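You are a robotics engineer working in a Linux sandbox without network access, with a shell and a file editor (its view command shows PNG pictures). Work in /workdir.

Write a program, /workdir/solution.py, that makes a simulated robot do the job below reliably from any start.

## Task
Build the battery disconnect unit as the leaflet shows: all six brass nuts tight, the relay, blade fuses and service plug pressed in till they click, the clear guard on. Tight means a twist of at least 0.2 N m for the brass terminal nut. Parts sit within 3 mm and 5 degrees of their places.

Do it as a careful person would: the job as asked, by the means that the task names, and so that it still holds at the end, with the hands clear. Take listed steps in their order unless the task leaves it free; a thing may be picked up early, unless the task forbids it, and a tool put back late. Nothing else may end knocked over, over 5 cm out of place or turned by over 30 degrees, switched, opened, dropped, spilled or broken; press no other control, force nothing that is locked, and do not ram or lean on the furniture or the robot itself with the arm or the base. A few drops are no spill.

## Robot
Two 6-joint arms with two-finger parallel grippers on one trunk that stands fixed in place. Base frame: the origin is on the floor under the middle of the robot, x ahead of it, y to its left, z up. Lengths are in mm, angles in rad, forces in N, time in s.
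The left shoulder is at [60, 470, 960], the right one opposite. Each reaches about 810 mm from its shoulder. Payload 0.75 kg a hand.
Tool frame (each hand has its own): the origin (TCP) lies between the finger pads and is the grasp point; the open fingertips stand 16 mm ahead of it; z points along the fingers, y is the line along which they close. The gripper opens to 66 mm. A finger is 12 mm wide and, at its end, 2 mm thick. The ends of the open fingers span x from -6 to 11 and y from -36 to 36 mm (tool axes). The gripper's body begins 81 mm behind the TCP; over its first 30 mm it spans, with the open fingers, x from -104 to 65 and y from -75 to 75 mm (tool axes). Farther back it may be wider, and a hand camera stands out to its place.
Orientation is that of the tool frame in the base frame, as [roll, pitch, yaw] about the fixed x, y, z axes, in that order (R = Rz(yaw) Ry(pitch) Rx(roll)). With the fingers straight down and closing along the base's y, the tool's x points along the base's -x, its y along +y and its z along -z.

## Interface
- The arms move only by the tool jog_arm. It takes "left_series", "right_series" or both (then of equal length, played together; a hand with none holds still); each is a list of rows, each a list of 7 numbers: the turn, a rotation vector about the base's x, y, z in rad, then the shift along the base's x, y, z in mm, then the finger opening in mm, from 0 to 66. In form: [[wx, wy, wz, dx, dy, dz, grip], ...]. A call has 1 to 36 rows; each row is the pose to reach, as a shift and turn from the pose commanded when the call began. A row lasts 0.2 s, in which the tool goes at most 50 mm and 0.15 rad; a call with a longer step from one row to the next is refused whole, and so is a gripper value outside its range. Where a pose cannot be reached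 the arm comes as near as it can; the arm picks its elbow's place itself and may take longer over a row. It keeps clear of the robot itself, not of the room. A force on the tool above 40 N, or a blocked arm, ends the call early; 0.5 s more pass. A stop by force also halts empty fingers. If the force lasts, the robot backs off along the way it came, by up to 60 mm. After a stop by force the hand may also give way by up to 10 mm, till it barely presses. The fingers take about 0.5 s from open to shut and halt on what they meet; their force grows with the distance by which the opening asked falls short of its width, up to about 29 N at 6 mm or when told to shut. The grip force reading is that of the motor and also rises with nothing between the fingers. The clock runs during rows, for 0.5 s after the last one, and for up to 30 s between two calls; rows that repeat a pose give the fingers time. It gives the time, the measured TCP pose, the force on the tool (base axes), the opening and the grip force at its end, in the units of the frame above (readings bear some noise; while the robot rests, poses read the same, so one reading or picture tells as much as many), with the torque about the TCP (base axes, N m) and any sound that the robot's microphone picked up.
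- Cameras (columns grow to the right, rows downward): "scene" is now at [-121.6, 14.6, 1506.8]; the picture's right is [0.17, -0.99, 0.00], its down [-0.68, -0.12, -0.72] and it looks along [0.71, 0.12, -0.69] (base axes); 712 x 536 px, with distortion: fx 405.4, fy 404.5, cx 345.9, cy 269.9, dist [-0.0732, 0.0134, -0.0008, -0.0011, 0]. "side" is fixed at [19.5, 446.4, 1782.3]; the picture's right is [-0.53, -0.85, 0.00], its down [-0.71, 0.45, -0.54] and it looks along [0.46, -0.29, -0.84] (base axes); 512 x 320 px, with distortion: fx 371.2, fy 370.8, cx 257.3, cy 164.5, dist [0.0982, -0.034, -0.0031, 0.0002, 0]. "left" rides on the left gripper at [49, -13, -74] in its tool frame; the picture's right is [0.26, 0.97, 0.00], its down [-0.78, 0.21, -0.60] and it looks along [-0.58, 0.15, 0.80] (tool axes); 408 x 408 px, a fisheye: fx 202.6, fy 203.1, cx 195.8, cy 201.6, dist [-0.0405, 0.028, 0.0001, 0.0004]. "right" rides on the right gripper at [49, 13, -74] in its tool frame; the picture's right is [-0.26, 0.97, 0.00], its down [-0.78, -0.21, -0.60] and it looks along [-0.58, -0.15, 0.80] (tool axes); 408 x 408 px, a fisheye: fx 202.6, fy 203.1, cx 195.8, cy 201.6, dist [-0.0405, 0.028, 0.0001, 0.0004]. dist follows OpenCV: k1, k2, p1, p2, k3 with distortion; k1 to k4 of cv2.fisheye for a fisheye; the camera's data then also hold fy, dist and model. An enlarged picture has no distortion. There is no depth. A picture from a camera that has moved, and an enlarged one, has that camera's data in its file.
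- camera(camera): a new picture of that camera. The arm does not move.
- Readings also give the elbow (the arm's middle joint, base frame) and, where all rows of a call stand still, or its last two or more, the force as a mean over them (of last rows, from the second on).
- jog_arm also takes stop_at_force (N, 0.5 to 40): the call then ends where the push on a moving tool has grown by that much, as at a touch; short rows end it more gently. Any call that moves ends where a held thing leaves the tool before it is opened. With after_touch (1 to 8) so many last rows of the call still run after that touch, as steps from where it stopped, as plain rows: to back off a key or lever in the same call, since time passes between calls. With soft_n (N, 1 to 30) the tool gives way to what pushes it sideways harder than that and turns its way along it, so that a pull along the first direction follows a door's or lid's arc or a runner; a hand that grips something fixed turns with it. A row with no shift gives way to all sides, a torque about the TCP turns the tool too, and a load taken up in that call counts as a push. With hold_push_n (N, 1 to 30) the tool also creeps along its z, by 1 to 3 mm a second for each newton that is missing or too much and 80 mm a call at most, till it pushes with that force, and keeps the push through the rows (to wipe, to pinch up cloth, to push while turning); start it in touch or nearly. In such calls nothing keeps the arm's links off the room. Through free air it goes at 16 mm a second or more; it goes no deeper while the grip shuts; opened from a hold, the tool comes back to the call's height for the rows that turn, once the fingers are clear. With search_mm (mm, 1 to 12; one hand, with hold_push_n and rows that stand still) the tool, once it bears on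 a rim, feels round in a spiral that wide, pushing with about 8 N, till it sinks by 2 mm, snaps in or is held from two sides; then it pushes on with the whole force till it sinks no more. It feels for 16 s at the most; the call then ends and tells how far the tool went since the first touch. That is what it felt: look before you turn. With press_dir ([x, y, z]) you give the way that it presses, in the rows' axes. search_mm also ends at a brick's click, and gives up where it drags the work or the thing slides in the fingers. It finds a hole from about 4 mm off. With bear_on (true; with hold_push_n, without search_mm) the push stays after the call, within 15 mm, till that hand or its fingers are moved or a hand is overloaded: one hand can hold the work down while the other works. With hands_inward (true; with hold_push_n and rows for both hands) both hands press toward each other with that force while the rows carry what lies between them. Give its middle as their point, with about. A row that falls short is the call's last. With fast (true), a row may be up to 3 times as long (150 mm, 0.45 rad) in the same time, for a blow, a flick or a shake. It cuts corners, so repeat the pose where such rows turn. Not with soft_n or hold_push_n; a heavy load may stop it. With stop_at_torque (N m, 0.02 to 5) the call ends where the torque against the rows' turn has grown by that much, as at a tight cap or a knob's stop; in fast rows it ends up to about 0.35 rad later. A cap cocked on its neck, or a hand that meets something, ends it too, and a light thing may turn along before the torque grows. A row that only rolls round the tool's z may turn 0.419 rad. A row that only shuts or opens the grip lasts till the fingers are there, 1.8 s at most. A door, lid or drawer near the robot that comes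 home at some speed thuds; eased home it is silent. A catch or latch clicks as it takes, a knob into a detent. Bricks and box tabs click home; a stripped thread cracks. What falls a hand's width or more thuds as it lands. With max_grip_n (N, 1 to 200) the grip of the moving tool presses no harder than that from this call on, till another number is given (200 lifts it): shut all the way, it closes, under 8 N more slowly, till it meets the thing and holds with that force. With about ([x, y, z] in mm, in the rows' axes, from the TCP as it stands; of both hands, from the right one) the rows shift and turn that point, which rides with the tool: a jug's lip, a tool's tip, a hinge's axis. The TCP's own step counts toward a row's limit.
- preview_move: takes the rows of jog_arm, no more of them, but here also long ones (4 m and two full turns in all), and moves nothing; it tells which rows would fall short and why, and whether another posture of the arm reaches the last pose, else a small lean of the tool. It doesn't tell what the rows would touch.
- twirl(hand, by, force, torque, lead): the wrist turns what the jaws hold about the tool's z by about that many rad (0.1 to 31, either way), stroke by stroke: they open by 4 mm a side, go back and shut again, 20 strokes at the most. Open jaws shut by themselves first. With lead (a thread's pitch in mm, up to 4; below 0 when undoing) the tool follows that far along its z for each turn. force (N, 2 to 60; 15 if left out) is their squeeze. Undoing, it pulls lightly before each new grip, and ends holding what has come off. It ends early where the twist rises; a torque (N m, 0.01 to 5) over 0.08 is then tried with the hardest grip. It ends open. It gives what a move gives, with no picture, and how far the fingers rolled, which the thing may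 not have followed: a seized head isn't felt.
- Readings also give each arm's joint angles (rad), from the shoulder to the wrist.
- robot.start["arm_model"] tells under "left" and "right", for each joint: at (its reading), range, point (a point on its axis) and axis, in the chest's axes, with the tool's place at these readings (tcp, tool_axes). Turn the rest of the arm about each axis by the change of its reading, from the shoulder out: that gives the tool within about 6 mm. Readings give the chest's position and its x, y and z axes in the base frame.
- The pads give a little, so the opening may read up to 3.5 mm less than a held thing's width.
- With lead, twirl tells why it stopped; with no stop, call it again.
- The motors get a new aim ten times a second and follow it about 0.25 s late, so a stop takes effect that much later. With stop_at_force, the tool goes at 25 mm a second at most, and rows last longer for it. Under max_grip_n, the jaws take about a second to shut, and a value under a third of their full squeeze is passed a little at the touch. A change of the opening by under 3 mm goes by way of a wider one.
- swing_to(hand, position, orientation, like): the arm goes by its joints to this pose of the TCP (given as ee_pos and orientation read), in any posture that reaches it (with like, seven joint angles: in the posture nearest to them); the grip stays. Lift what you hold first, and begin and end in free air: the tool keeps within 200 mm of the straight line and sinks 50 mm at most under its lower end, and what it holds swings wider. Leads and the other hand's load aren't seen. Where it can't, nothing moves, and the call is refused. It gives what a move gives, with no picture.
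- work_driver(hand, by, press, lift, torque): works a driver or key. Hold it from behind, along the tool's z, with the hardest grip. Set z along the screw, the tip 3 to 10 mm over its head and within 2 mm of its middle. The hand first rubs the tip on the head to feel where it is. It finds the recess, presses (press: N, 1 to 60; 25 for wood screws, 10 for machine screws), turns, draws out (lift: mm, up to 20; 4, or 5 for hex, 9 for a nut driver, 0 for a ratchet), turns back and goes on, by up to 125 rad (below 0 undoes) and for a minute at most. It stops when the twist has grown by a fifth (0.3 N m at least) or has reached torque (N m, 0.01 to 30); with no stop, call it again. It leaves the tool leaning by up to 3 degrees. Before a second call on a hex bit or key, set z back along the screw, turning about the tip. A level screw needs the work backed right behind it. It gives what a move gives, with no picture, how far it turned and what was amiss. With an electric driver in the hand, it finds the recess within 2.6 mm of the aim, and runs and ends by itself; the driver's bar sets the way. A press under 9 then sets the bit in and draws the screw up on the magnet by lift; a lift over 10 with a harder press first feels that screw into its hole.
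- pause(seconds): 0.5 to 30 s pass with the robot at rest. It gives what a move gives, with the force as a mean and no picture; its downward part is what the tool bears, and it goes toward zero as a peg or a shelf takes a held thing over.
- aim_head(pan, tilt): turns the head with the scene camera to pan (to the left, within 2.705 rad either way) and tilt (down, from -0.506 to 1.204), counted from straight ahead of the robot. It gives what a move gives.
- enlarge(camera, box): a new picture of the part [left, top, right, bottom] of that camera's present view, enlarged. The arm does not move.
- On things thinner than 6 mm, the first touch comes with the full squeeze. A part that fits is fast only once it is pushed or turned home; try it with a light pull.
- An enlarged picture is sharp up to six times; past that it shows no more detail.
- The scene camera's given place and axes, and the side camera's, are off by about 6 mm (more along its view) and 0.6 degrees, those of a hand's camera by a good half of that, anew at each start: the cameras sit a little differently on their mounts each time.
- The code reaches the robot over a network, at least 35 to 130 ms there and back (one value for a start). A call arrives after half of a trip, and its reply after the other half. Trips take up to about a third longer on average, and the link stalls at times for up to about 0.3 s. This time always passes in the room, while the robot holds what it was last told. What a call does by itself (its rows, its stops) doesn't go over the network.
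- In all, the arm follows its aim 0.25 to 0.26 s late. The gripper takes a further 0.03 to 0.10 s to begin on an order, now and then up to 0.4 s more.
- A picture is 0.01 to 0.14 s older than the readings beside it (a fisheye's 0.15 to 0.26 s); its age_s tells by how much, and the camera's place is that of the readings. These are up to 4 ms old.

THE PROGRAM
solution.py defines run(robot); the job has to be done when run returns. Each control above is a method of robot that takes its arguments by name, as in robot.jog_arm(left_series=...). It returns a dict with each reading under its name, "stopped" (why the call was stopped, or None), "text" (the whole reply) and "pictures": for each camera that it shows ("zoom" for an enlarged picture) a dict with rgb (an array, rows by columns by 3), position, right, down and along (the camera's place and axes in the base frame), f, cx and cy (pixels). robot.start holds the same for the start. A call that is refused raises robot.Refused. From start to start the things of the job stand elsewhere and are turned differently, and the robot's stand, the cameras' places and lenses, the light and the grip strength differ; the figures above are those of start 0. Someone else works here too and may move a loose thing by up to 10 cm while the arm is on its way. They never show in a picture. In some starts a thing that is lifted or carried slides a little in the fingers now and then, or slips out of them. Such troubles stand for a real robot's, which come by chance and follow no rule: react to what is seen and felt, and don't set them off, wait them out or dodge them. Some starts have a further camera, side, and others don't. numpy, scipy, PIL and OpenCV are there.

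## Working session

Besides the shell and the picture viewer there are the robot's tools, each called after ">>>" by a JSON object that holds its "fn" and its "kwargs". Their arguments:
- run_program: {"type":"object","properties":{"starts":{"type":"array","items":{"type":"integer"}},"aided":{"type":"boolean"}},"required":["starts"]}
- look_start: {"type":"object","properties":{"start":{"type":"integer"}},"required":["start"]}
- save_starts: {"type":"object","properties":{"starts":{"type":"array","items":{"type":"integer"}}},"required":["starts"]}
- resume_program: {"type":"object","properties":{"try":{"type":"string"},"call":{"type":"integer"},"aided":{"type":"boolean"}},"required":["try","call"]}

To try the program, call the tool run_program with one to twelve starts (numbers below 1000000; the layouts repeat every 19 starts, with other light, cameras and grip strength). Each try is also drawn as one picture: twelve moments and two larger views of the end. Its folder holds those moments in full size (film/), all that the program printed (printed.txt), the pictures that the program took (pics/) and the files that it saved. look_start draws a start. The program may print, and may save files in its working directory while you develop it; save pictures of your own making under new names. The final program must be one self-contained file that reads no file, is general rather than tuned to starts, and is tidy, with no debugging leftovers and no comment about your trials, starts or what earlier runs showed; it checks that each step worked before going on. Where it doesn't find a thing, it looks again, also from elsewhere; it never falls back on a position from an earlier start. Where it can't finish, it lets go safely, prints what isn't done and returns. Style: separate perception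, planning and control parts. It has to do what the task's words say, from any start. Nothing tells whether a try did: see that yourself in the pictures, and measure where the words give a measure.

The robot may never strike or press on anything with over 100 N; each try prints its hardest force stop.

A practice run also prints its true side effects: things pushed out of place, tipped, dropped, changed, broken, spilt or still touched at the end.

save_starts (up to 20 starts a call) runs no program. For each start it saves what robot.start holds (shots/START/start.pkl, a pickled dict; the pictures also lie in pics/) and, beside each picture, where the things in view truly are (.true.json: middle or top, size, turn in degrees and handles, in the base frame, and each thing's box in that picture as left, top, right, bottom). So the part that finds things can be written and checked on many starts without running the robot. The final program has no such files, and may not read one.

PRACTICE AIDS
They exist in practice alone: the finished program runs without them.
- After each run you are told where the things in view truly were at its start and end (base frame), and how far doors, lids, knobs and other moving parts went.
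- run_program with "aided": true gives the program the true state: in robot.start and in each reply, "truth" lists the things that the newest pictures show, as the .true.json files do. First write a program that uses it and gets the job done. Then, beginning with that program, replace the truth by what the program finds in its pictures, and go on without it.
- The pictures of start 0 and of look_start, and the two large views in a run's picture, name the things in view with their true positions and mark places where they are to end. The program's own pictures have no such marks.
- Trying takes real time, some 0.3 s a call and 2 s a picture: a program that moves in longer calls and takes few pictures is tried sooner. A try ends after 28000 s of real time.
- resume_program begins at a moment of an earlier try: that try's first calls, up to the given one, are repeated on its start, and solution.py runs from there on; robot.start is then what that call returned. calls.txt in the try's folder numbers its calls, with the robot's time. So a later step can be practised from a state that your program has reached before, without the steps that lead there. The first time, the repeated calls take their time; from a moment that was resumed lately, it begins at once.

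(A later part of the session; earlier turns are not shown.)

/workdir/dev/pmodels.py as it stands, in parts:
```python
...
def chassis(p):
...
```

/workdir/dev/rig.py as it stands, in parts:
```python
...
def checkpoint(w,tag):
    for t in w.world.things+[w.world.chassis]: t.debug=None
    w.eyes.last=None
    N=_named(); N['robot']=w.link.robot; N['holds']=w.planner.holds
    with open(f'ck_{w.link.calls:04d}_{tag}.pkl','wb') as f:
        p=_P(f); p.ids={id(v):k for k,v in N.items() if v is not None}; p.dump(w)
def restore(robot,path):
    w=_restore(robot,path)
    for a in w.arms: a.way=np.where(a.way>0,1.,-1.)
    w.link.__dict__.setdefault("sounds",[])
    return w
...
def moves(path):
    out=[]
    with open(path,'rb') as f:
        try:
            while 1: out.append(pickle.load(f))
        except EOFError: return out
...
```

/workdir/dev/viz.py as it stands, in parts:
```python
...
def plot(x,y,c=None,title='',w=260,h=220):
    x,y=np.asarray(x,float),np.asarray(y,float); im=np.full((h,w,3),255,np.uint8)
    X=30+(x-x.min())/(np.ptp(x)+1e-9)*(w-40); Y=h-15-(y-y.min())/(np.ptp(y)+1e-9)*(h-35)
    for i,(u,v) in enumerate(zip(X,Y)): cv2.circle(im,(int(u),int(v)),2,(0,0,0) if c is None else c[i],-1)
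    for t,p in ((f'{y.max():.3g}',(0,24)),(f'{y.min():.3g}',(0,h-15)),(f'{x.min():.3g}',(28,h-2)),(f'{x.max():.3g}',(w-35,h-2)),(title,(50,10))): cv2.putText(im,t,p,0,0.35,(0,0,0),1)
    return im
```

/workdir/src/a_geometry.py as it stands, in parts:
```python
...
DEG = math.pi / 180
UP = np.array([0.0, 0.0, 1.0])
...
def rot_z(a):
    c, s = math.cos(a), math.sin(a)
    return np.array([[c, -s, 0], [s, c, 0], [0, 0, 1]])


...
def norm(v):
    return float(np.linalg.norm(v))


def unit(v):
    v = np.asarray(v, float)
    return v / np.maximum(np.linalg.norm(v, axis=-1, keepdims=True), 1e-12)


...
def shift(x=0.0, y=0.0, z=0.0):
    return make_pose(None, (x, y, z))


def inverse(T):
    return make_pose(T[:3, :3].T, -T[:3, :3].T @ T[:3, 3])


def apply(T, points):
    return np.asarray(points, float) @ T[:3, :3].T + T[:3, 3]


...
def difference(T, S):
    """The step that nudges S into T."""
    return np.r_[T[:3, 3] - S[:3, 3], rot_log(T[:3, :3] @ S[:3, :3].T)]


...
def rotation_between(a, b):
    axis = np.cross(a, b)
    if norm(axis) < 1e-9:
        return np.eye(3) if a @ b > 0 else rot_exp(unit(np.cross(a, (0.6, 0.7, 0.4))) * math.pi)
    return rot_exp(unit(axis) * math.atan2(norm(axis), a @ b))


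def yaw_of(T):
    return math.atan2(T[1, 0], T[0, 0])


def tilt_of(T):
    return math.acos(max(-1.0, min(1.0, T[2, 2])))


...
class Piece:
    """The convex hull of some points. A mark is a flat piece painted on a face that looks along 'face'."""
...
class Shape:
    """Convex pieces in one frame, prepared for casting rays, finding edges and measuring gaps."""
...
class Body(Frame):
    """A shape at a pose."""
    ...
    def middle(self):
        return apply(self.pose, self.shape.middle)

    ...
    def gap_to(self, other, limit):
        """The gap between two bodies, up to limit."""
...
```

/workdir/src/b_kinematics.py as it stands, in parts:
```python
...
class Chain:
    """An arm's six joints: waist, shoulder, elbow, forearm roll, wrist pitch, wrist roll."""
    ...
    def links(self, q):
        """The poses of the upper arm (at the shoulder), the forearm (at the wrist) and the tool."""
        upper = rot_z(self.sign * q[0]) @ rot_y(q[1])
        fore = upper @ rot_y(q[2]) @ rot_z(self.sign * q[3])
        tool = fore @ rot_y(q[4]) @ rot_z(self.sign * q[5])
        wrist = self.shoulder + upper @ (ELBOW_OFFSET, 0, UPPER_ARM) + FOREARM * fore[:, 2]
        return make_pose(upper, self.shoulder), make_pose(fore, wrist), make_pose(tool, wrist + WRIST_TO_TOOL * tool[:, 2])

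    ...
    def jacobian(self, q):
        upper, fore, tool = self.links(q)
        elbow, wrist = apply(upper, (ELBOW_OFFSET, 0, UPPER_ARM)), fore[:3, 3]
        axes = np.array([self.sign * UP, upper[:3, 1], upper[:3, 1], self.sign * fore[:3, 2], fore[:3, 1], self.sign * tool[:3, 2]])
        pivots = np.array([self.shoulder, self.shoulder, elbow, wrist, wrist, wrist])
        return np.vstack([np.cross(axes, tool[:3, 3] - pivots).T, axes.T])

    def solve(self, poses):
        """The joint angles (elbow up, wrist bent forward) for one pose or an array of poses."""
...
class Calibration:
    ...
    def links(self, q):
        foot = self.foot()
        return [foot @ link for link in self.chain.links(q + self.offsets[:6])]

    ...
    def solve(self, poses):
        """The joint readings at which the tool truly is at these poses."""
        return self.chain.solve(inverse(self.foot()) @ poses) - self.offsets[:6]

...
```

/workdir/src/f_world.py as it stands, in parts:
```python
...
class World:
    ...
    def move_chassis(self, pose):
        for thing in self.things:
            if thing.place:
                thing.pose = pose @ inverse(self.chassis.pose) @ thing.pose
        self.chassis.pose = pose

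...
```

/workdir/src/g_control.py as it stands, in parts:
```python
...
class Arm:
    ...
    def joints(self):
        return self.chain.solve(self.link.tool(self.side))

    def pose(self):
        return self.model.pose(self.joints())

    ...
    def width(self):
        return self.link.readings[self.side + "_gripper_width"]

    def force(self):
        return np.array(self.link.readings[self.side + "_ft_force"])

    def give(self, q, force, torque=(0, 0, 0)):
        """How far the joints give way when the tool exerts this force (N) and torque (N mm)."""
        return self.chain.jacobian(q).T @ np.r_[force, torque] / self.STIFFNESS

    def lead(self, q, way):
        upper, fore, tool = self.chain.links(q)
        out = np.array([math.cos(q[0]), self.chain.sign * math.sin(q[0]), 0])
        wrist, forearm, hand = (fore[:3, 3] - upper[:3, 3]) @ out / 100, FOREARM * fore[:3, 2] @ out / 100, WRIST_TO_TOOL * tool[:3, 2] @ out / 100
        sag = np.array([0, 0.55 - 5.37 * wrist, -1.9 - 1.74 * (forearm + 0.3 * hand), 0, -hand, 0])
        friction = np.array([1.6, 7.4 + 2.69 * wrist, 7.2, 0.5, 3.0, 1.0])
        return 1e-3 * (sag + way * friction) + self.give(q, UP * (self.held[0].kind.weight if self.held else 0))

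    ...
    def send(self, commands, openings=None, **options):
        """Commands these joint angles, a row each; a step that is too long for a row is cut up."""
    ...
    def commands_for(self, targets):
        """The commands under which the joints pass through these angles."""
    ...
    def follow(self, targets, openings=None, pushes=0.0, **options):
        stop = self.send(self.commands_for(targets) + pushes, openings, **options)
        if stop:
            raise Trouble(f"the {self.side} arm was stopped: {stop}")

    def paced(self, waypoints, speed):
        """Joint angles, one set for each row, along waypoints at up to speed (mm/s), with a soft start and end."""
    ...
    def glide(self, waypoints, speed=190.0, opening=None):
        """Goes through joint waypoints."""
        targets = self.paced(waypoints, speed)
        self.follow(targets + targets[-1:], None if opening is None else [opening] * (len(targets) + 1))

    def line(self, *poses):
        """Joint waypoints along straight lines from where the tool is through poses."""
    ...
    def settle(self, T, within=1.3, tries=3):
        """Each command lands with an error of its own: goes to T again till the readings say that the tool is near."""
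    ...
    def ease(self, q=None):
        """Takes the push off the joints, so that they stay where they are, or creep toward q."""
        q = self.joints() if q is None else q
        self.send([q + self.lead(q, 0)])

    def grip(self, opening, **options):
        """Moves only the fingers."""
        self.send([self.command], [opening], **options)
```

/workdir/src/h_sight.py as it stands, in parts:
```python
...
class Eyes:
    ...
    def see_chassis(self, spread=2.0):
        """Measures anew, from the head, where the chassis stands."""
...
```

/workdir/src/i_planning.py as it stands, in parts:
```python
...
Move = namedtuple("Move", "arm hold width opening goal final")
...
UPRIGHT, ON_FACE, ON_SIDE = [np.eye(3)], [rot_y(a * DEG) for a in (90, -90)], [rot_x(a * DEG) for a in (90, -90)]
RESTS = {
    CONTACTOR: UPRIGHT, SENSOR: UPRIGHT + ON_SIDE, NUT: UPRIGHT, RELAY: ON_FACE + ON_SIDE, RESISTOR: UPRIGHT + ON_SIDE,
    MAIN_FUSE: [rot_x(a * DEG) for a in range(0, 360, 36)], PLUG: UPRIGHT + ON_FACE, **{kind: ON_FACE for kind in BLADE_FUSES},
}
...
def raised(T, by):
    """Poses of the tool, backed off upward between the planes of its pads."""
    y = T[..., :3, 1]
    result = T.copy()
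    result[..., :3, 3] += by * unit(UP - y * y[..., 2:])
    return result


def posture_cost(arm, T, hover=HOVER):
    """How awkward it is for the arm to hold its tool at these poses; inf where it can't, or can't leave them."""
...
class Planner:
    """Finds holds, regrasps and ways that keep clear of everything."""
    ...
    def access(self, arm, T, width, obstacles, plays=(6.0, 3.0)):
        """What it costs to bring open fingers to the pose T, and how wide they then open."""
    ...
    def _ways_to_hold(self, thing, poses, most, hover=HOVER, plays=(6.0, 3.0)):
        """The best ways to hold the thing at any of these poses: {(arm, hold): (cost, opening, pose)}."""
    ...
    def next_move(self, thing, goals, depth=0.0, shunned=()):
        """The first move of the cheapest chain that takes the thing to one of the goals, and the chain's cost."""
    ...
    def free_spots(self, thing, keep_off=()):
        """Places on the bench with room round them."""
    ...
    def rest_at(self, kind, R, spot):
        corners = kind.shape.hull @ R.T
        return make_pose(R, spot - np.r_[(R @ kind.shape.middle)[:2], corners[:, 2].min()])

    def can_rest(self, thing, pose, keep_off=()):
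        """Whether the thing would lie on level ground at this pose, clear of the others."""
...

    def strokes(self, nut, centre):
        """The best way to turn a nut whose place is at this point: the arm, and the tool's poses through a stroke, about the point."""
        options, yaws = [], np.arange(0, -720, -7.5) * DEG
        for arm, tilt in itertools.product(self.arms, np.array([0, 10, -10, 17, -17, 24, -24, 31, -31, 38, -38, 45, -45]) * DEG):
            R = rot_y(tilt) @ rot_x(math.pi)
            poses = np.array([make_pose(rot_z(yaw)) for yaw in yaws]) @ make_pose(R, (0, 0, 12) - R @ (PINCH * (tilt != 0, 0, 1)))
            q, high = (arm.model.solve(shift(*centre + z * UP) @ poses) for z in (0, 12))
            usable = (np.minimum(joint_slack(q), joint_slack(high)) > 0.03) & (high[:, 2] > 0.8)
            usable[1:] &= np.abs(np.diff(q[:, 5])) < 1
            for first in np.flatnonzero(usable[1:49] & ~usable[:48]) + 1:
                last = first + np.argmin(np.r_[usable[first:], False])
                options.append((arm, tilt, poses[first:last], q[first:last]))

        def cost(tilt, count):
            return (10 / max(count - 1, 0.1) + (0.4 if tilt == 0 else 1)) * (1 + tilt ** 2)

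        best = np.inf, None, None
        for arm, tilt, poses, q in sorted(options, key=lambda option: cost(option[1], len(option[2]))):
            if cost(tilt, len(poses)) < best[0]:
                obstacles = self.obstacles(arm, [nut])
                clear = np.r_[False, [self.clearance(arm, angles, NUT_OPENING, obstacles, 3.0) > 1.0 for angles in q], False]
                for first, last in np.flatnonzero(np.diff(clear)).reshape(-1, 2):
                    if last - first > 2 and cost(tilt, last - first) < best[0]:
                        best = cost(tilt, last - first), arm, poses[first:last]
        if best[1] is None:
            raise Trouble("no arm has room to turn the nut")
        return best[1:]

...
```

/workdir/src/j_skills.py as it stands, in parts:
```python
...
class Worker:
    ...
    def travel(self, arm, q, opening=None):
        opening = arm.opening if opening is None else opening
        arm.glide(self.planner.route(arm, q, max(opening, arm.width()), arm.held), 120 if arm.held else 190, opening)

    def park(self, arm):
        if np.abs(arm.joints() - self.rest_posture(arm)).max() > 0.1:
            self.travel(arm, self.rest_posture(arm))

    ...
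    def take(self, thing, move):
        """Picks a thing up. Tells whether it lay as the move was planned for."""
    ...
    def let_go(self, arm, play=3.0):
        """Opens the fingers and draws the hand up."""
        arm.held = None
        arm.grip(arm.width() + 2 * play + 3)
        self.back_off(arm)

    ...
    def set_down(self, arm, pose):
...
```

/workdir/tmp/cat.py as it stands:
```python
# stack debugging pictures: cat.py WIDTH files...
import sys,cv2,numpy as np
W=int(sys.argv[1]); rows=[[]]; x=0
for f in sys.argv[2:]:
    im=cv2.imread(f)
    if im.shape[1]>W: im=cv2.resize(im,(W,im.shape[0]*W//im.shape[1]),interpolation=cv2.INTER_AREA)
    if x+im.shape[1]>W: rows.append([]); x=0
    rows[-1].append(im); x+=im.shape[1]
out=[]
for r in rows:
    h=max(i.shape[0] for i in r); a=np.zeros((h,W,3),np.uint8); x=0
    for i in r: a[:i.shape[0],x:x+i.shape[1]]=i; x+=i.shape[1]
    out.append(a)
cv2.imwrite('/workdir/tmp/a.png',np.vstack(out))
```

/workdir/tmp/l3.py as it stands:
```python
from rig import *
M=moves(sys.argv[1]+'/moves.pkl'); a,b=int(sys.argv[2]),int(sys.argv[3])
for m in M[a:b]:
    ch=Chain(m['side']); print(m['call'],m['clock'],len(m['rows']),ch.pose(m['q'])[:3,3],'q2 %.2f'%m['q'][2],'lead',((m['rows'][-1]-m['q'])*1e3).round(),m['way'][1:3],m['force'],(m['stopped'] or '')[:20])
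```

```bash
cd /workdir; python3 - <<'E'
import re
p='src/i_planning.py'; s=open(p).read()
s=s.replace('''    def strokes(self, nut, centre):''','''    def chassis_goal(self):
        """Where both arms reach all of the chassis: drawn up to the bench's front edge."""
        corners = apply(inverse(self.world.bench), self.world.chassis.corners())
        return shift(*self.world.bench[:3, 1] * (BENCH_Y[0] - corners[:, 1].min())) @ self.world.chassis.pose

    def lane(self, goal):
        """The room that the chassis needs on its way to goal."""
        corners = np.vstack([apply(T, CHASSIS.shape.hull * (1.06, 1.06, 1)) for T in (self.world.chassis.pose, goal)])
        outline = corners[ConvexHull(corners[:, :2]).vertices, :2]
        outline = cv2.boxPoints(cv2.minAreaRect(outline.astype(np.float32)))
        return Body(Shape([Piece([(*xy, self.world.bench_z + z) for xy in outline for z in (0, 60)], "clear")]), np.eye(4))

    def aside(self, thing, keep_off, shunned=()):
        """The best move that sets the thing down, lying as it does, somewhere with room."""
        spots, room = self.free_spots(thing, keep_off)
        holds, best = self.holds(thing.kind), (np.inf, None)
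        R = thing.pose[:3, :3]
        rest = max((rest @ turn for rest in RESTS[thing.kind] + UPRIGHT[:R[2, 2] > 0.9] for turn in thing.kind.turns), key=lambda rest: rest[2] @ R[2])
        R = rotation_between(R @ rest[2], UP) @ R
        turned = np.array([self.rest_at(thing.kind, rot_z(a * DEG) @ R, np.zeros(3)) for a in range(0, 360, 30)])
        poses, spot_costs = np.concatenate([shift(*spot) @ turned for spot in spots]), np.repeat((50 - room) / 15 + np.linalg.norm(spots - thing.middle(), axis=1) / 300, len(turned))
        starts = [(way[0], key, way[1]) for key, way in self._ways_to_hold(thing, [thing.pose], 30).items() if key not in shunned]
        for cost, (a, h), opening in sorted(starts)[:12]:
            arm, obstacles = self.arms[a], self.obstacles(self.arms[a], [thing])
            costs = cost + spot_costs + posture_cost(arm, poses @ holds.poses[h])
            for k in np.argsort(costs)[:40]:
                if costs[k] < best[0] - 0.05 and self.can_rest(thing, poses[k], keep_off):
                    extra = self.access(arm, poses[k] @ holds.poses[h], holds.widths[h], obstacles, (4.0,))[0]
                    if costs[k] + extra < best[0]:
                        best = costs[k] + extra, Move(arm, holds.poses[h], holds.widths[h], opening, poses[k], False)
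        return best

    def strokes(self, nut, centre):''')
open(p,'w').write(s)
E
cat > solution.py <<'E'
import sys; sys.path.insert(0,'/workdir/dev')
from rig import *
import traceback
def run(robot):
    w=restore(robot,'012_start4/ck_*cal.pkl'); W=w.world; P=w.planner
    goal=P.chassis_goal(); lane=P.lane(goal)
    for thing in [t for t in W.things if t.gap_to(lane,5)<3]:
        for _ in range(3):
            t0=time.process_time(); cost,move=P.aside(thing,[lane]); print(thing.kind.name,cost,move.arm.side,move.goal[:3,3],time.process_time()-t0)
            if w.take(thing,move): w.set_down(move.arm,move.goal); break
    for a in w.arms: w.park(a)
    checkpoint(w,'clear')
    cost,move=P.next_move(W.chassis,[goal]); arm=move.arm; print(cost,arm.side,180-tilt_of(W.chassis.pose@move.hold)/DEG,move.hold)
    T=W.chassis.pose@move.hold
    w.travel(arm,arm.model.solve(raised(T,45)),move.opening)
    arm.glide(arm.line(T),40); arm.settle(T); arm.grip(0); print(arm.width())
    way=unit(goal[:3,3]-W.chassis.pose[:3,3])
    for F in range(1,14):
        S=shift(*way*(6+(arm.pose()[:3,3]-T[:3,3])@way))@T; q=arm.model.solve(S)
        arm.follow([q]*3,pushes=arm.give(q,way*F))
        print(F,difference(arm.pose(),T)*K,arm.force())
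        if (arm.pose()[:3,3]-T[:3,3])@way>30: break
    for k in range(8):
        left=(goal[:3,3]-W.chassis.pose[:3,3]-arm.pose()[:3,3]+T[:3,3])@way
        if left<3: break
        S=shift(*way*(min(left,30)+(arm.pose()[:3,3]-T[:3,3])@way))@T; qs=arm.paced(arm.line(S),30)
        arm.follow(qs,pushes=arm.give(qs[-1],way*(F-1)))
        print('go',difference(arm.pose(),T)*K,difference(arm.pose(),S)*K,arm.force())
    arm.ease(); W.move_chassis(shift(*(arm.pose()[:3,3]-T[:3,3])*(1,1,0))@W.chassis.pose); before=W.chassis.pose
    w.let_go(arm); w.park(arm); print(w.eyes.see_chassis(6),difference(W.chassis.pose,before)*K,difference(W.chassis.pose,goal)*K)
    checkpoint(w,'dragged')
E
```

```text
(no output)
```

>>> {"fn": "resume_program", "kwargs": {"try": "012_start4", "call": 75}}

```text
start 4: the program crashed; ended at 136 s after 0 calls; force stops 0; side effects: none; picture: runs/019_start4/film.png
truly, at the start (base frame, mm): disconnect unit chassis middle [492.0, -28.0, 778.0], turned -90.0 degrees; contactor middle [603.0, -262.0, 773.0], turned -90.0 degrees; contactor middle [705.0, -361.0, 765.0], turned -53.0 degrees; main fuse middle [528.0, -262.0, 764.0], turned -90.0 degrees; current sensor middle [361.0, -455.0, 759.0], turned -179.0 degrees; barrier plate middle [469.0, 280.0, 780.0], turned -90.0 degrees; precharge resistor middle [351.0, -80.0, 749.0], turned 98.0 degrees; clear touch guard middle [656.0, 312.0, 795.0], turned 156.0 degrees; brass terminal nut middle [310.0, 168.0, 749.0], turned 11.0 degrees; brass terminal nut middle [426.0, 182.0, 756.0], turned 160.0 degrees; brass terminal nut middle [294.0, 246.0, 748.0], turned 121.0 degrees; brass terminal nut middle [319.0, 16.0, 748.0], turned 157.0 degrees; brass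 terminal nut middle [301.0, 335.0, 752.0], turned 92.0 degrees; brass terminal nut middle [523.0, 172.0, 756.0], turned -82.0 degrees; precharge relay middle [373.0, -295.0, 763.0], turned 52.0 degrees; yellow blade fuse middle [532.0, -494.0, 744.0], turned 129.0 degrees
truly, at the end (base frame, mm): disconnect unit chassis middle [492.0, -28.0, 778.0], turned -90.0 degrees; contactor middle [603.0, -262.0, 773.0], turned -90.0 degrees; contactor middle [705.0, -361.0, 765.0], turned -53.0 degrees; main fuse middle [528.0, -262.0, 764.0], turned -90.0 degrees; current sensor middle [361.0, -455.0, 759.0], turned -179.0 degrees; barrier plate middle [469.0, 280.0, 780.0], turned -90.0 degrees; precharge resistor middle [351.0, -80.0, 749.0], turned 98.0 degrees; clear touch guard middle [656.0, 312.0, 795.0], turned 156.0 degrees; brass terminal nut middle [310.0, 168.0, 749.0], turned 11.0 degrees; brass terminal nut middle [426.0, 182.0, 756.0], turned 160.0 degrees; brass terminal nut middle [294.0, 246.0, 748.0], turned 121.0 degrees; brass terminal nut middle [319.0, 16.0, 748.0], turned 157.0 degrees; brass terminal nut middle [301.0, 335.0, 752.0], turned 92.0 degrees; brass terminal nut middle [523.0, 172.0, 756.0], turned -82.0 degrees; precharge relay middle [373.0, -295.0, 763.0], turned 52.0 degrees; yellow blade fuse middle [532.0, -494.0, 744.0], turned 129.0 degrees
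RESTORE differs 0.4999999999999318
Traceback (most recent call last):
  File "solution.py", line 9, in run
    t0=time.process_time(); cost,move=P.aside(thing,[lane]); print(thing.kind.name,cost,move.arm.side,move.goal[:3,3],time.process_time()-t0)
                                      ~~~~~~~^^^^^^^^^^^^^^
  File "/workdir/src/i_planning.py", line 296, in aside
    rest = max((rest @ turn for rest in RESTS[thing.kind] + UPRIGHT[:R[2, 2] > 0.9] for turn in thing.kind.turns), key=lambda rest: rest[2] @ R[2])
                                                            ~~~~~~~^^^^^^^^^^^^^^^^
TypeError: slice indices must be integers or None or have an __index__ method
```

```bash
cd /workdir; python3 - <<'E'
p='src/i_planning.py'; s=open(p).read()
a=s.index("        rest = max((rest @ turn for rest in RESTS"); b=s.index("        turned = np.array([self.rest_at(thing.kind, rot_z(a * DEG) @ R")
s=s[:a]+"        R = levelled(R)\n"+s[b:]
s=s.replace("        R = thing.pose[:3, :3]\n        R = levelled(R)\n","        R = levelled(thing.pose[:3, :3])\n")
open(p,'w').write(s)
p='src/a_geometry.py'; s=open(p).read()
s=s.replace('''def yaw_of(T):''','''def levelled(R):
    """The rotation R, tipped till its steepest axis stands upright."""
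    axis = R[:, np.abs(R[2]).argmax()]
    return rotation_between(axis * np.sign(axis[2]), UP) @ R


def yaw_of(T):''')
open(p,'w').write(s)
E
cat > tmp/c2.py <<'E'
from rig import *
w=restore(None,'012_start4/ck_*cal.pkl'); W=w.world; P=w.planner
goal=P.chassis_goal(); lane=P.lane(goal)
for thing in [t for t in W.things if t.gap_to(lane,5)<3]:
    t0=time.process_time(); cost,move=P.aside(thing,[lane]); print(thing.kind.name,thing.pose[:3,3],cost,move.arm.side,move.goal[:3,3],time.process_time()-t0); thing.pose=move.goal
cost,move=P.next_move(W.chassis,[goal]); arm=move.arm; print(cost,arm.side,180-tilt_of(W.chassis.pose@move.hold)/DEG,move.hold)
E
./py tmp/c2.py
```

```text
resistor [342.35 -77.77 727.66] 0.57999774892881 right [ 438.58 -222.59  737.14] 0.432400309
nut [308.22  17.96 729.88] 0.683343383196996 left [356.69 217.06 737.14] 0.3009180269999999
0.29807174052541785 right 14.999993340703497 [[-0.48  0.87 -0.13  2.87]
 [ 0.84  0.5   0.22 -4.98]
 [ 0.26 -0.   -0.97 55.85]
 [ 0.    0.    0.    1.  ]]
```

>>> {"fn": "resume_program", "kwargs": {"try": "012_start4", "call": 75}}

```text
start 4: the program crashed; ended at 219 s after 36 calls; force stops 1, the hardest at 40 N; side effects: du base is still touched; picture: runs/020_start4/film.png
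truly, at the start (base frame, mm): disconnect unit chassis middle [492.0, -28.0, 778.0], turned -90.0 degrees; contactor middle [603.0, -262.0, 773.0], turned -90.0 degrees; contactor middle [705.0, -361.0, 765.0], turned -53.0 degrees; main fuse middle [528.0, -262.0, 764.0], turned -90.0 degrees; current sensor middle [361.0, -455.0, 759.0], turned -179.0 degrees; barrier plate middle [469.0, 280.0, 780.0], turned -90.0 degrees; precharge resistor middle [351.0, -80.0, 749.0], turned 98.0 degrees; clear touch guard middle [656.0, 312.0, 795.0], turned 156.0 degrees; brass terminal nut middle [310.0, 168.0, 749.0], turned 11.0 degrees; brass terminal nut middle [426.0, 182.0, 756.0], turned 160.0 degrees; brass terminal nut middle [294.0, 246.0, 748.0], turned 121.0 degrees; brass terminal nut middle [319.0, 16.0, 748.0], turned 157.0 degrees; brass terminal nut middle [301.0, 335.0, 752.0], turned 92.0 degrees; brass terminal nut middle [523.0, 172.0, 756.0], turned -82.0 degrees; precharge relay middle [373.0, -295.0, 763.0], turned 52.0 degrees; yellow blade fuse middle [532.0, -494.0, 744.0], turned 129.0 degrees
truly, at the end (base frame, mm): disconnect unit chassis middle [491.0, -28.0, 778.0], turned -90.0 degrees; contactor middle [603.0, -262.0, 773.0], turned -90.0 degrees; contactor middle [705.0, -361.0, 765.0], turned -53.0 degrees; main fuse middle [528.0, -262.0, 764.0], turned -90.0 degrees; current sensor middle [361.0, -455.0, 759.0], turned -179.0 degrees; barrier plate middle [469.0, 280.0, 780.0], turned -90.0 degrees; precharge resistor middle [448.0, -225.0, 757.0], turned -22.0 degrees; clear touch guard middle [656.0, 312.0, 795.0], turned 156.0 degrees; brass terminal nut middle [310.0, 168.0, 749.0], turned 11.0 degrees; brass terminal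 nut middle [426.0, 182.0, 756.0], turned 160.0 degrees; brass terminal nut middle [294.0, 246.0, 748.0], turned 121.0 degrees; brass terminal nut middle [368.0, 213.0, 756.0], turned -55.0 degrees; brass terminal nut middle [301.0, 335.0, 752.0], turned 92.0 degrees; brass terminal nut middle [523.0, 172.0, 756.0], turned -82.0 degrees; precharge relay middle [373.0, -295.0, 763.0], turned 52.0 degrees; yellow blade fuse middle [532.0, -494.0, 744.0], turned 129.0 degrees
RESTORE differs 0.4999999999999318
resistor 0.57999774892881 right [ 438.58 -222.59  737.14] 0.45144975000000004
take: off 2.5248096794852506 1.2838409529403276
at grasp [-0.22 -0.11 -0.19 -0.1   0.08  0.2 ]
width 15.0 13.7 26.4
in hand [-0.07  0.07 -1.6  -0.43  0.49  0.07] 15.0
set down (15.6066616499673, 3.118547800829772)
nut 0.683343383196996 left [356.69 217.06 737.14] 0.3575266309999998
take: off 0.9790865699747356 4.030975044472185
at grasp [ 0.06 -1.    0.01  0.09 -0.01  0.04]
width 24.7 26.8 25.8
in hand [ 0.16 -0.38 -0.31  1.44  1.32  1.4 ] 24.7
set down (1.664157337951069, 0.10980076932358573)
0.29807174052541785 right 14.999993340703497 [[-0.48  0.87 -0.13  2.87]
 [ 0.84  0.5   0.22 -4.98]
 [ 0.26 -0.   -0.97 55.85]
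 [ 0.    0.    0.    1.  ]]
23.8
Traceback (most recent call last):
  File "solution.py", line 20, in run
    arm.follow([q]*3,pushes=arm.give(q,way*F))
    ~~~~~~~~~~^^^^^^^^^^^^^^^^^^^^^^^^^^^^^^^^
  File "/workdir/src/g_control.py", line 135, in follow
    raise Trouble(f"the {self.side} arm was stopped: {stop}")
g_control.Trouble: the right arm was stopped: stopped in row 3 (right hand): the force on the tool passed its limit at 40 N (the readings are from after the stop); the commanded pose is now the measured one
```

```bash
cd /workdir; ./py tmp/l3.py runs/020_start4 -8 100; ls runs/020_start4 runs/020_start4/film; ./py tmp/cat.py 1100 runs/020_start4/f003*.jpg runs/020_start4/f006*.jpg runs/020_start4/film/$(ls runs/020_start4/film | tail -1)
```

```text
101 199.0 5 [367.9 205.5 805.7] q2 1.91 lead [  3. -40. -12.  -0.   4.  -3.] [-1. -1.] [ -0.9   0.8 -10.4] 
104 204.2 20 [ 270.1  610.6 1020.7] q2 2.05 lead [ -1. -28.   3.   2.   2.  -2.] [-1.  1.] [12.5  6.7  2.1] 
105 212.1 36 [485.7 -28.  841.6] q2 0.92 lead [  1.  -8.  -9.  -9. -12.   9.] [ 1. -1.] [-18.5 -19.5   1.4] 
106 212.9 1 [486.1 -27.7 841.3] q2 0.92 lead [  1. -10.  -6.  -8. -11.   7.] [ 1. -1.] [-18.5 -18.5   0.8] 
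107 215.0 8 [486.3 -27.5 797. ] q2 0.96 lead [ 5. -9.  8. -9. -9.  8.] [1. 1.] [4.8 4.4 5.8] 
108 216.0 2 [485.1 -28.4 795.2] q2 0.97 lead [  3. -51.  -3.  -1.  -3.   2.] [-1.  1.] [22.3 23.9 -5.8] 
109 216.9 1 [484.7 -28.1 795.4] q2 0.97 lead [  2. -51.  -3.  -0.  -3.   1.] [-1.  1.] [16.7 18.7 -2.9] 
110 217.9 3 [484.  -28.5 795.5] q2 1.00 lead [ 19. -58.  11.  12.   5.   8.] [-1.  1.] [-17.8 -19.2  -0.6] stopped in row 3 (ri
runs/020_start4:
calls.txt
ck_0104_clear.pkl
f001_inspect.jpg
f002_held.jpg
f003_inspect.jpg
f004_inspect.jpg
f005_held.jpg
f006_inspect.jpg
film
film.png
moves.pkl
pics
printed.txt
solution.py

runs/020_start4/film:
00_132s.png
01_142s.png
02_156s.png
03_156s.png
04_164s.png
05_173s.png
06_183s.png
07_194s.png
08_204s.png
09_204s.png
10_215s.png
11_219s.png
```

View /workdir/tmp/a.png

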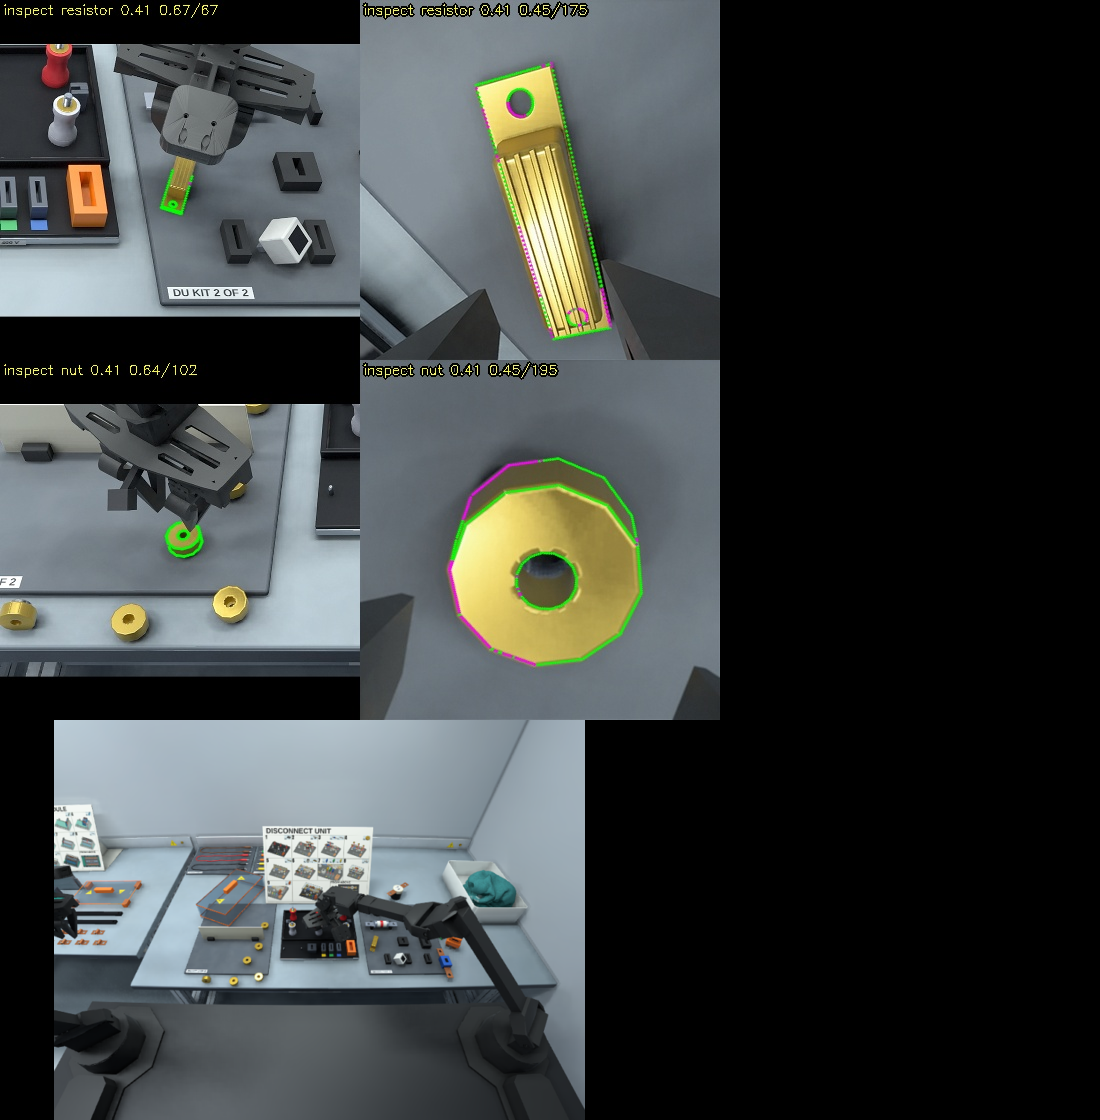

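```bash
cd /workdir
cat > tmp/f1.py <<'E'
from rig import *
rows=[]
for r in sorted(glob.glob('runs/0[12][0-9]*/moves.pkl')):
    for m in moves(r):
        if m['stopped'] or m['held']: continue
        ch=Chain(m['side']); q=m['q']; tau=ch.jacobian(q).T@np.r_[m['force'],1e3*np.array(m['torque'])]/1e3
        up,fo,to=ch.links(q); out=np.array([math.cos(q[0]),ch.sign*math.sin(q[0]),0])
        rows.append(np.r_[(fo[:3,3]-up[:3,3])@out,300*fo[:3,2]@out,200*to[:3,2]@out,tau,q[2],norm(m['force']),int(r[5:8])])
R=np.array(rows)
col=lambda v:[((200,0,0) if x==16 else (0,0,200)) for x in v]
ims=[plot(R[:,0],R[:,4],col(R[:,-1]),'sh vs wrist r'),plot(R[:,1]+.3*R[:,2],R[:,5],col(R[:,-1]),'el'),plot(R[:,2],R[:,7],col(R[:,-1]),'wrist'),plot(R[:,9],R[:,10],col(R[:,-1]),'F vs q2')]
cv2.imwrite('tmp/a.png',np.vstack([np.hstack(ims[:2]),np.hstack(ims[2:])])[...,::-1])
E
./py tmp/f1.py; cat dev/viz.py | tail -12
```

```text
    for i,l in enumerate(t.split('\n')): cv2.putText(im,l,(3,14+14*i),0,0.45,(0,0,0),3); cv2.putText(im,l,(3,14+14*i),0,0.45,(255,255,0),1)
    return im
def sheet(ims,cols,out='/workdir/tmp/a.png'):
    ims=list(ims)
    while len(ims)%cols: ims.append(np.zeros_like(ims[0]))
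    cv2.imwrite(out,np.vstack([np.hstack(ims[i:i+cols]) for i in range(0,len(ims),cols)])[...,::-1])
def plot(x,y,c=None,title='',w=260,h=220):
    x,y=np.asarray(x,float),np.asarray(y,float); im=np.full((h,w,3),255,np.uint8)
    X=30+(x-x.min())/(np.ptp(x)+1e-9)*(w-40); Y=h-15-(y-y.min())/(np.ptp(y)+1e-9)*(h-35)
    for i,(u,v) in enumerate(zip(X,Y)): cv2.circle(im,(int(u),int(v)),2,(0,0,0) if c is None else c[i],-1)
    for t,p in ((f'{y.max():.3g}',(0,24)),(f'{y.min():.3g}',(0,h-15)),(f'{x.min():.3g}',(28,h-2)),(f'{x.max():.3g}',(w-35,h-2)),(title,(50,10))): cv2.putText(im,t,p,0,0.35,(0,0,0),1)
    return im
```

View /workdir/tmp/a.png

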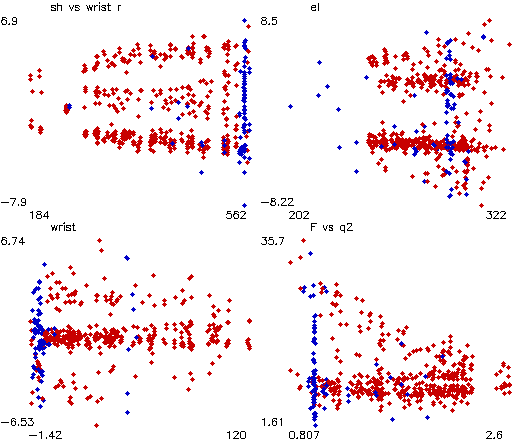

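```bash
cd /workdir; cat > tmp/f2.py <<'E'
from rig import *
from scipy.optimize import least_squares
D=[]
for r in sorted(glob.glob('runs/0[12][0-9]*/moves.pkl')):
    for m in moves(r):
        if m['stopped'] or m['held'] or r[5:8] in('017','015'): continue
        ch=Chain(m['side']); q=m['q']
        up,fo,to=ch.links(q); out=np.array([math.cos(q[0]),ch.sign*math.sin(q[0]),0])
        D.append((ch.jacobian(q),m['force'],np.array(m['torque']),q,(fo[:3,3]-up[:3,3])@out/100,out,to))
S=np.array(list(itertools.product((-1,1),repeat=6)))
def maps(mode,J):
    J=J.copy(); J[:3]/=1e3
    if mode=='full': return np.linalg.inv(J.T)[:3]
    if mode=='pos': return np.linalg.pinv(J[:3].T)
    if mode=='three': return np.c_[np.linalg.inv(J[:3,:3].T),np.zeros((3,3))]
for mode in ('full','pos','three'):
    A=np.array([maps(mode,d[0]) for d in D]); F=np.array([d[1] for d in D]); w=np.array([d[4] for d in D])
    def res(p):
        f=np.tile(p[:6],(len(D),1)); f[:,1]+=p[6]*w
        P=np.einsum('nij,nsj->nsi',A,f[:,None]*S[None]+p[7:13])-F[:,None]
        k=np.linalg.norm(P,axis=2).argmin(1); return P[np.arange(len(D)),k].ravel()
    r=least_squares(res,[.4,1.5,2.7,.1,.3,.05,.4,0,0,0,0,0,0],loss='soft_l1'); print(mode,r.x,np.percentile(np.linalg.norm(r.fun.reshape(-1,3),axis=1),[25,50,75,90]))
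E
./py tmp/f2.py
```

```text
full [ 0.3   0.98  1.85 -0.23  0.59  0.15  0.37 -0.09  0.52  0.02  0.13 -0.21  0.08] [0.71 1.21 1.87 2.77]
pos [       1.25        1.          5.86        2.47        3.61 -1601312.22        0.23       -0.21       -0.41        1.5         0.54       -2.52        0.  ] [1.26 2.14 3.75 5.34]
three [ 0.32  1.39  2.7  -1.93  3.3  -3.38  0.44  0.04  0.29 -0.18  0.    0.    0.  ] [ 1.38  2.29  6.95 10.72]
```

```bash
cd /workdir
cat > solution.py <<'E'
import sys; sys.path.insert(0,'/workdir/dev')
from rig import *
import traceback, i_planning
def run(robot):
    w=restore(robot,'020_start4/ck_*clear.pkl'); W=w.world; P=w.planner
    goal=P.chassis_goal(); i_planning.BENT=1.9
    cost,move=P.next_move(W.chassis,[goal]); arm=move.arm; print(cost,arm.side,180-tilt_of(W.chassis.pose@move.hold)/DEG)
    T=W.chassis.pose@move.hold
    w.travel(arm,arm.model.solve(raised(T,45)),move.opening)
    arm.glide(arm.line(T),40); arm.settle(T); arm.grip(0); print(arm.width(),arm.joints())
    way=unit(goal[:3,3]-W.chassis.pose[:3,3])
    for F in range(2,26,2):
        S=shift(*way*(1+(arm.pose()[:3,3]-T[:3,3])@way))@T; q=arm.model.solve(S)
        arm.follow([q]*3,pushes=arm.give(q,way*F))
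        print(F,difference(arm.pose(),T)*K,arm.force(),arm.width())
        if (arm.pose()[:3,3]-T[:3,3])@way>12: break
    for k in range(8):
        left=(goal[:3,3]-W.chassis.pose[:3,3]-arm.pose()[:3,3]+T[:3,3])@way
        if left<3: break
        S=shift(*way*(min(left,30)+(arm.pose()[:3,3]-T[:3,3])@way))@T; qs=arm.paced(arm.line(S),30)
        arm.follow(qs,pushes=arm.give(qs[-1],way*(F-2)))
        print('go',difference(arm.pose(),T)*K,difference(arm.pose(),S)*K,arm.force())
    arm.ease(); W.move_chassis(shift(*(arm.pose()[:3,3]-T[:3,3])*(1,1,0))@W.chassis.pose); before=W.chassis.pose
    w.let_go(arm); w.park(arm); print(w.eyes.see_chassis(6),difference(W.chassis.pose,before)*K,difference(W.chassis.pose,goal)*K)
    checkpoint(w,'dragged')
E
cat > tmp/c2.py <<'E'
from rig import *
import i_planning
w=restore(None,'020_start4/ck_*clear.pkl'); W=w.world; P=w.planner
goal=P.chassis_goal(); i_planning.BENT=1.9
cost,move=P.next_move(W.chassis,[goal]); arm=move.arm; print(cost,arm.side,180-tilt_of(W.chassis.pose@move.hold)/DEG,arm.model.solve(W.chassis.pose@move.hold))
E
./py tmp/c2.py
```

```text
2.5125177587616943 right 37.49999334070213 [ 0.88  0.77  1.45 -0.63  0.34 -2.27]
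```

>>> {"fn": "resume_program", "kwargs": {"try": "020_start4", "call": 104}}

```text
start 4: the program crashed; ended at 224 s after 11 calls; force stops 1, the hardest at 40 N; side effects: du base is still touched; picture: runs/021_start4/film.png
truly, at the start (base frame, mm): disconnect unit chassis middle [492.0, -28.0, 778.0], turned -90.0 degrees; contactor middle [603.0, -262.0, 773.0], turned -90.0 degrees; contactor middle [705.0, -361.0, 765.0], turned -53.0 degrees; main fuse middle [528.0, -262.0, 764.0], turned -90.0 degrees; current sensor middle [361.0, -455.0, 759.0], turned -179.0 degrees; barrier plate middle [469.0, 280.0, 780.0], turned -90.0 degrees; precharge resistor middle [351.0, -80.0, 749.0], turned 98.0 degrees; clear touch guard middle [656.0, 312.0, 795.0], turned 156.0 degrees; brass terminal nut middle [310.0, 168.0, 749.0], turned 11.0 degrees; brass terminal nut middle [426.0, 182.0, 756.0], turned 160.0 degrees; brass terminal nut middle [294.0, 246.0, 748.0], turned 121.0 degrees; brass terminal nut middle [319.0, 16.0, 748.0], turned 157.0 degrees; brass terminal nut middle [301.0, 335.0, 752.0], turned 92.0 degrees; brass terminal nut middle [523.0, 172.0, 756.0], turned -82.0 degrees; precharge relay middle [373.0, -295.0, 763.0], turned 52.0 degrees; yellow blade fuse middle [532.0, -494.0, 744.0], turned 129.0 degrees
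truly, at the end (base frame, mm): disconnect unit chassis middle [469.0, -25.0, 778.0], turned -89.0 degrees; contactor middle [603.0, -262.0, 773.0], turned -90.0 degrees; contactor middle [705.0, -361.0, 765.0], turned -53.0 degrees; main fuse middle [528.0, -262.0, 764.0], turned -90.0 degrees; current sensor middle [361.0, -455.0, 759.0], turned -179.0 degrees; barrier plate middle [469.0, 280.0, 780.0], turned -90.0 degrees; precharge resistor middle [448.0, -225.0, 757.0], turned -22.0 degrees; clear touch guard middle [656.0, 312.0, 795.0], turned 156.0 degrees; brass terminal nut middle [310.0, 168.0, 749.0], turned 11.0 degrees; brass terminal nut middle [426.0, 182.0, 756.0], turned 160.0 degrees; brass terminal nut middle [294.0, 246.0, 748.0], turned 121.0 degrees; brass terminal nut middle [368.0, 213.0, 756.0], turned -55.0 degrees; brass terminal nut middle [301.0, 335.0, 752.0], turned 92.0 degrees; brass terminal nut middle [523.0, 172.0, 756.0], turned -82.0 degrees; precharge relay middle [373.0, -295.0, 763.0], turned 52.0 degrees; yellow blade fuse middle [532.0, -494.0, 744.0], turned 129.0 degrees
RESTORE differs 0.519615242270672
2.5125177587616943 right 37.49999334070213
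24.0 [ 0.87  0.78  1.45 -0.63  0.33 -2.28]
2 [-0.57 -0.33 -0.73 -0.07  0.02  0.17] [ 17.4   8.4 -13.2] 24.0
4 [-1.52 -0.5  -0.55 -0.03  0.32  0.21] [ 24.3  11.  -12.7] 24.0
6 [-4.7   0.68 -0.52 -0.12  0.46 -0.14] [ 27.   12.1 -15.7] 24.0
8 [-9.09  1.78 -0.5  -0.04  0.76 -0.31] [ 26.8   7.6 -13.1] 24.0
10 [-15.2    2.27  -0.27   0.36   1.03  -0.4 ] [31.   2.8 -8.4] 24.1
Traceback (most recent call last):
  File "solution.py", line 21, in run
    arm.follow(qs,pushes=arm.give(qs[-1],way*(F-2)))
    ~~~~~~~~~~^^^^^^^^^^^^^^^^^^^^^^^^^^^^^^^^^^^^^^
  File "/workdir/src/g_control.py", line 135, in follow
    raise Trouble(f"the {self.side} arm was stopped: {stop}")
g_control.Trouble: the right arm was stopped: stopped in row 4 (right hand): the force on the tool passed its limit at 40 N (the readings are from after the stop); the commanded pose is now the measured one
```

```bash
cd /workdir; cat > tmp/f3.py <<'E'
from rig import *
for m in moves(sys.argv[1]+'/moves.pkl')[int(sys.argv[2]):]:
    ch=Chain(m['side']); q=m['q']; tau=ch.jacobian(q).T@np.r_[m['force'],1e3*np.array(m['torque'])]/1e3
    print(m['call'],((m['rows'][-1]-q)*1e3).round(),tau,m['force'],m['torque'])
E
./py tmp/f3.py runs/021_start4 0
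```

```text
105 [  3.  -6.   4.  -7. -10.   8.] [-0.28 -3.8  -3.31 -0.28 -0.77  0.04] [3.4 3.4 6. ] [-0.37, 0.23, -0.21]
106 [  1.  -5.  -0.  12. -10. -12.] [-0.24 -3.03 -2.6  -0.17 -0.46  0.08] [2.8 3.  4.5] [-0.35, 0.18, -0.26]
107 [ 2. -4. -5.  5.  2. -4.] [ 0.77 -3.38 -3.34 -0.13 -0.98  0.08] [3.  5.6 4.4] [-0.31, 0.15, -0.25]
108 [ 3. -6. -3. -0. -1.  3.] [-0.22 -2.64 -0.68 -0.26  0.26 -0.08] [-2.4 -2.7  5.3] [-0.21, -0.28, -0.15]
109 [ 24. -47.   4.   5.   4.  10.] [-3.72  4.54 -1.83 -0.71 -1.24 -0.25] [ 17.4   8.4 -13.2] [0.42, -0.35, 0.45]
110 [ 45. -45.   5.  -1.   3.  26.] [-5.85  3.43 -3.94 -1.13 -1.49 -0.29] [ 24.3  11.  -12.7] [0.09, -0.33, 0.29]
111 [ 60. -44.   8.  16.  -5.  11.] [-6.61  4.98 -3.58 -1.06 -1.41 -0.24] [ 27.   12.1 -15.7] [0.09, -0.07, 0.33]
112 [ 78. -43.  13.  15. -16.  17.] [-8.48  4.24 -3.03 -1.47 -0.44 -0.46] [ 26.8   7.6 -13.1] [-0.31, -0.18, 0.3]
113 [ 97. -39.  10.  18. -12.  16.] [-12.73   1.74  -4.17  -2.04   0.63  -0.46] [31.   2.8 -8.4] [-0.72, -0.46, -0.08]
114 [ 124.  -77.   89. -143.  -21.  201.] [-0.51  2.49  4.97  0.29  1.9  -0.06] [ -8.7 -11.4  -0.5] [0.16, -0.11, 0.13]
```

```bash
cd /workdir; cat > solution.py <<'E'
import sys; sys.path.insert(0,'/workdir/dev')
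from rig import *
import traceback, i_planning
def run(robot):
    w=restore(robot,'020_start4/ck_*clear.pkl'); W=w.world; P=w.planner
    goal=P.chassis_goal(); i_planning.BENT=1.9
    cost,move=P.next_move(W.chassis,[goal]); arm=move.arm
    T=W.chassis.pose@move.hold
    w.travel(arm,arm.model.solve(raised(T,45)),move.opening)
    arm.glide(arm.line(T),40); arm.settle(T); arm.grip(0)
    Arm.STIFFNESS=1e3*np.array([120,150,200,100,100,100.])
    q=arm.joints()
    for F in (0,4,8,12,16,20):
        arm.send([q+arm.lead(q,np.array([0,1,1,0,0,0]))+arm.give(q,-F*UP)]*3); print('down',F,difference(arm.pose(),T)*K,arm.force())
    arm.ease(q)
    way=unit(goal[:3,3]-W.chassis.pose[:3,3]); F=10
    for k in range(30):
        gone=(arm.pose()[:3,3]-T[:3,3])@way; left=(goal[:3,3]-W.chassis.pose[:3,3])@way-gone
        if left<3: break
        S=shift(*way*(min(left,12)+gone))@T; qs=arm.paced(arm.line(S),10)
        stop=arm.send(arm.commands_for(qs)+np.linspace(.5 if k==0 or stop else 1,1,len(qs))[:,None]*arm.give(qs[-1],way*F))
        print('go %.1f'%F,difference(arm.pose(),T)*K,difference(arm.pose(),S)[:3],arm.force(),bool(stop))
        if not stop: F+=np.clip(0.5*(S[:3,3]-arm.pose()[:3,3])@way,-3,3)
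    arm.ease(); W.move_chassis(shift(*(arm.pose()[:3,3]-T[:3,3])*(1,1,0))@W.chassis.pose); before=W.chassis.pose
    w.let_go(arm); w.park(arm); print(w.eyes.see_chassis(6),difference(W.chassis.pose,before)*K,difference(W.chassis.pose,goal)*K)
    checkpoint(w,'dragged')
E
```

```text
(no output)
```

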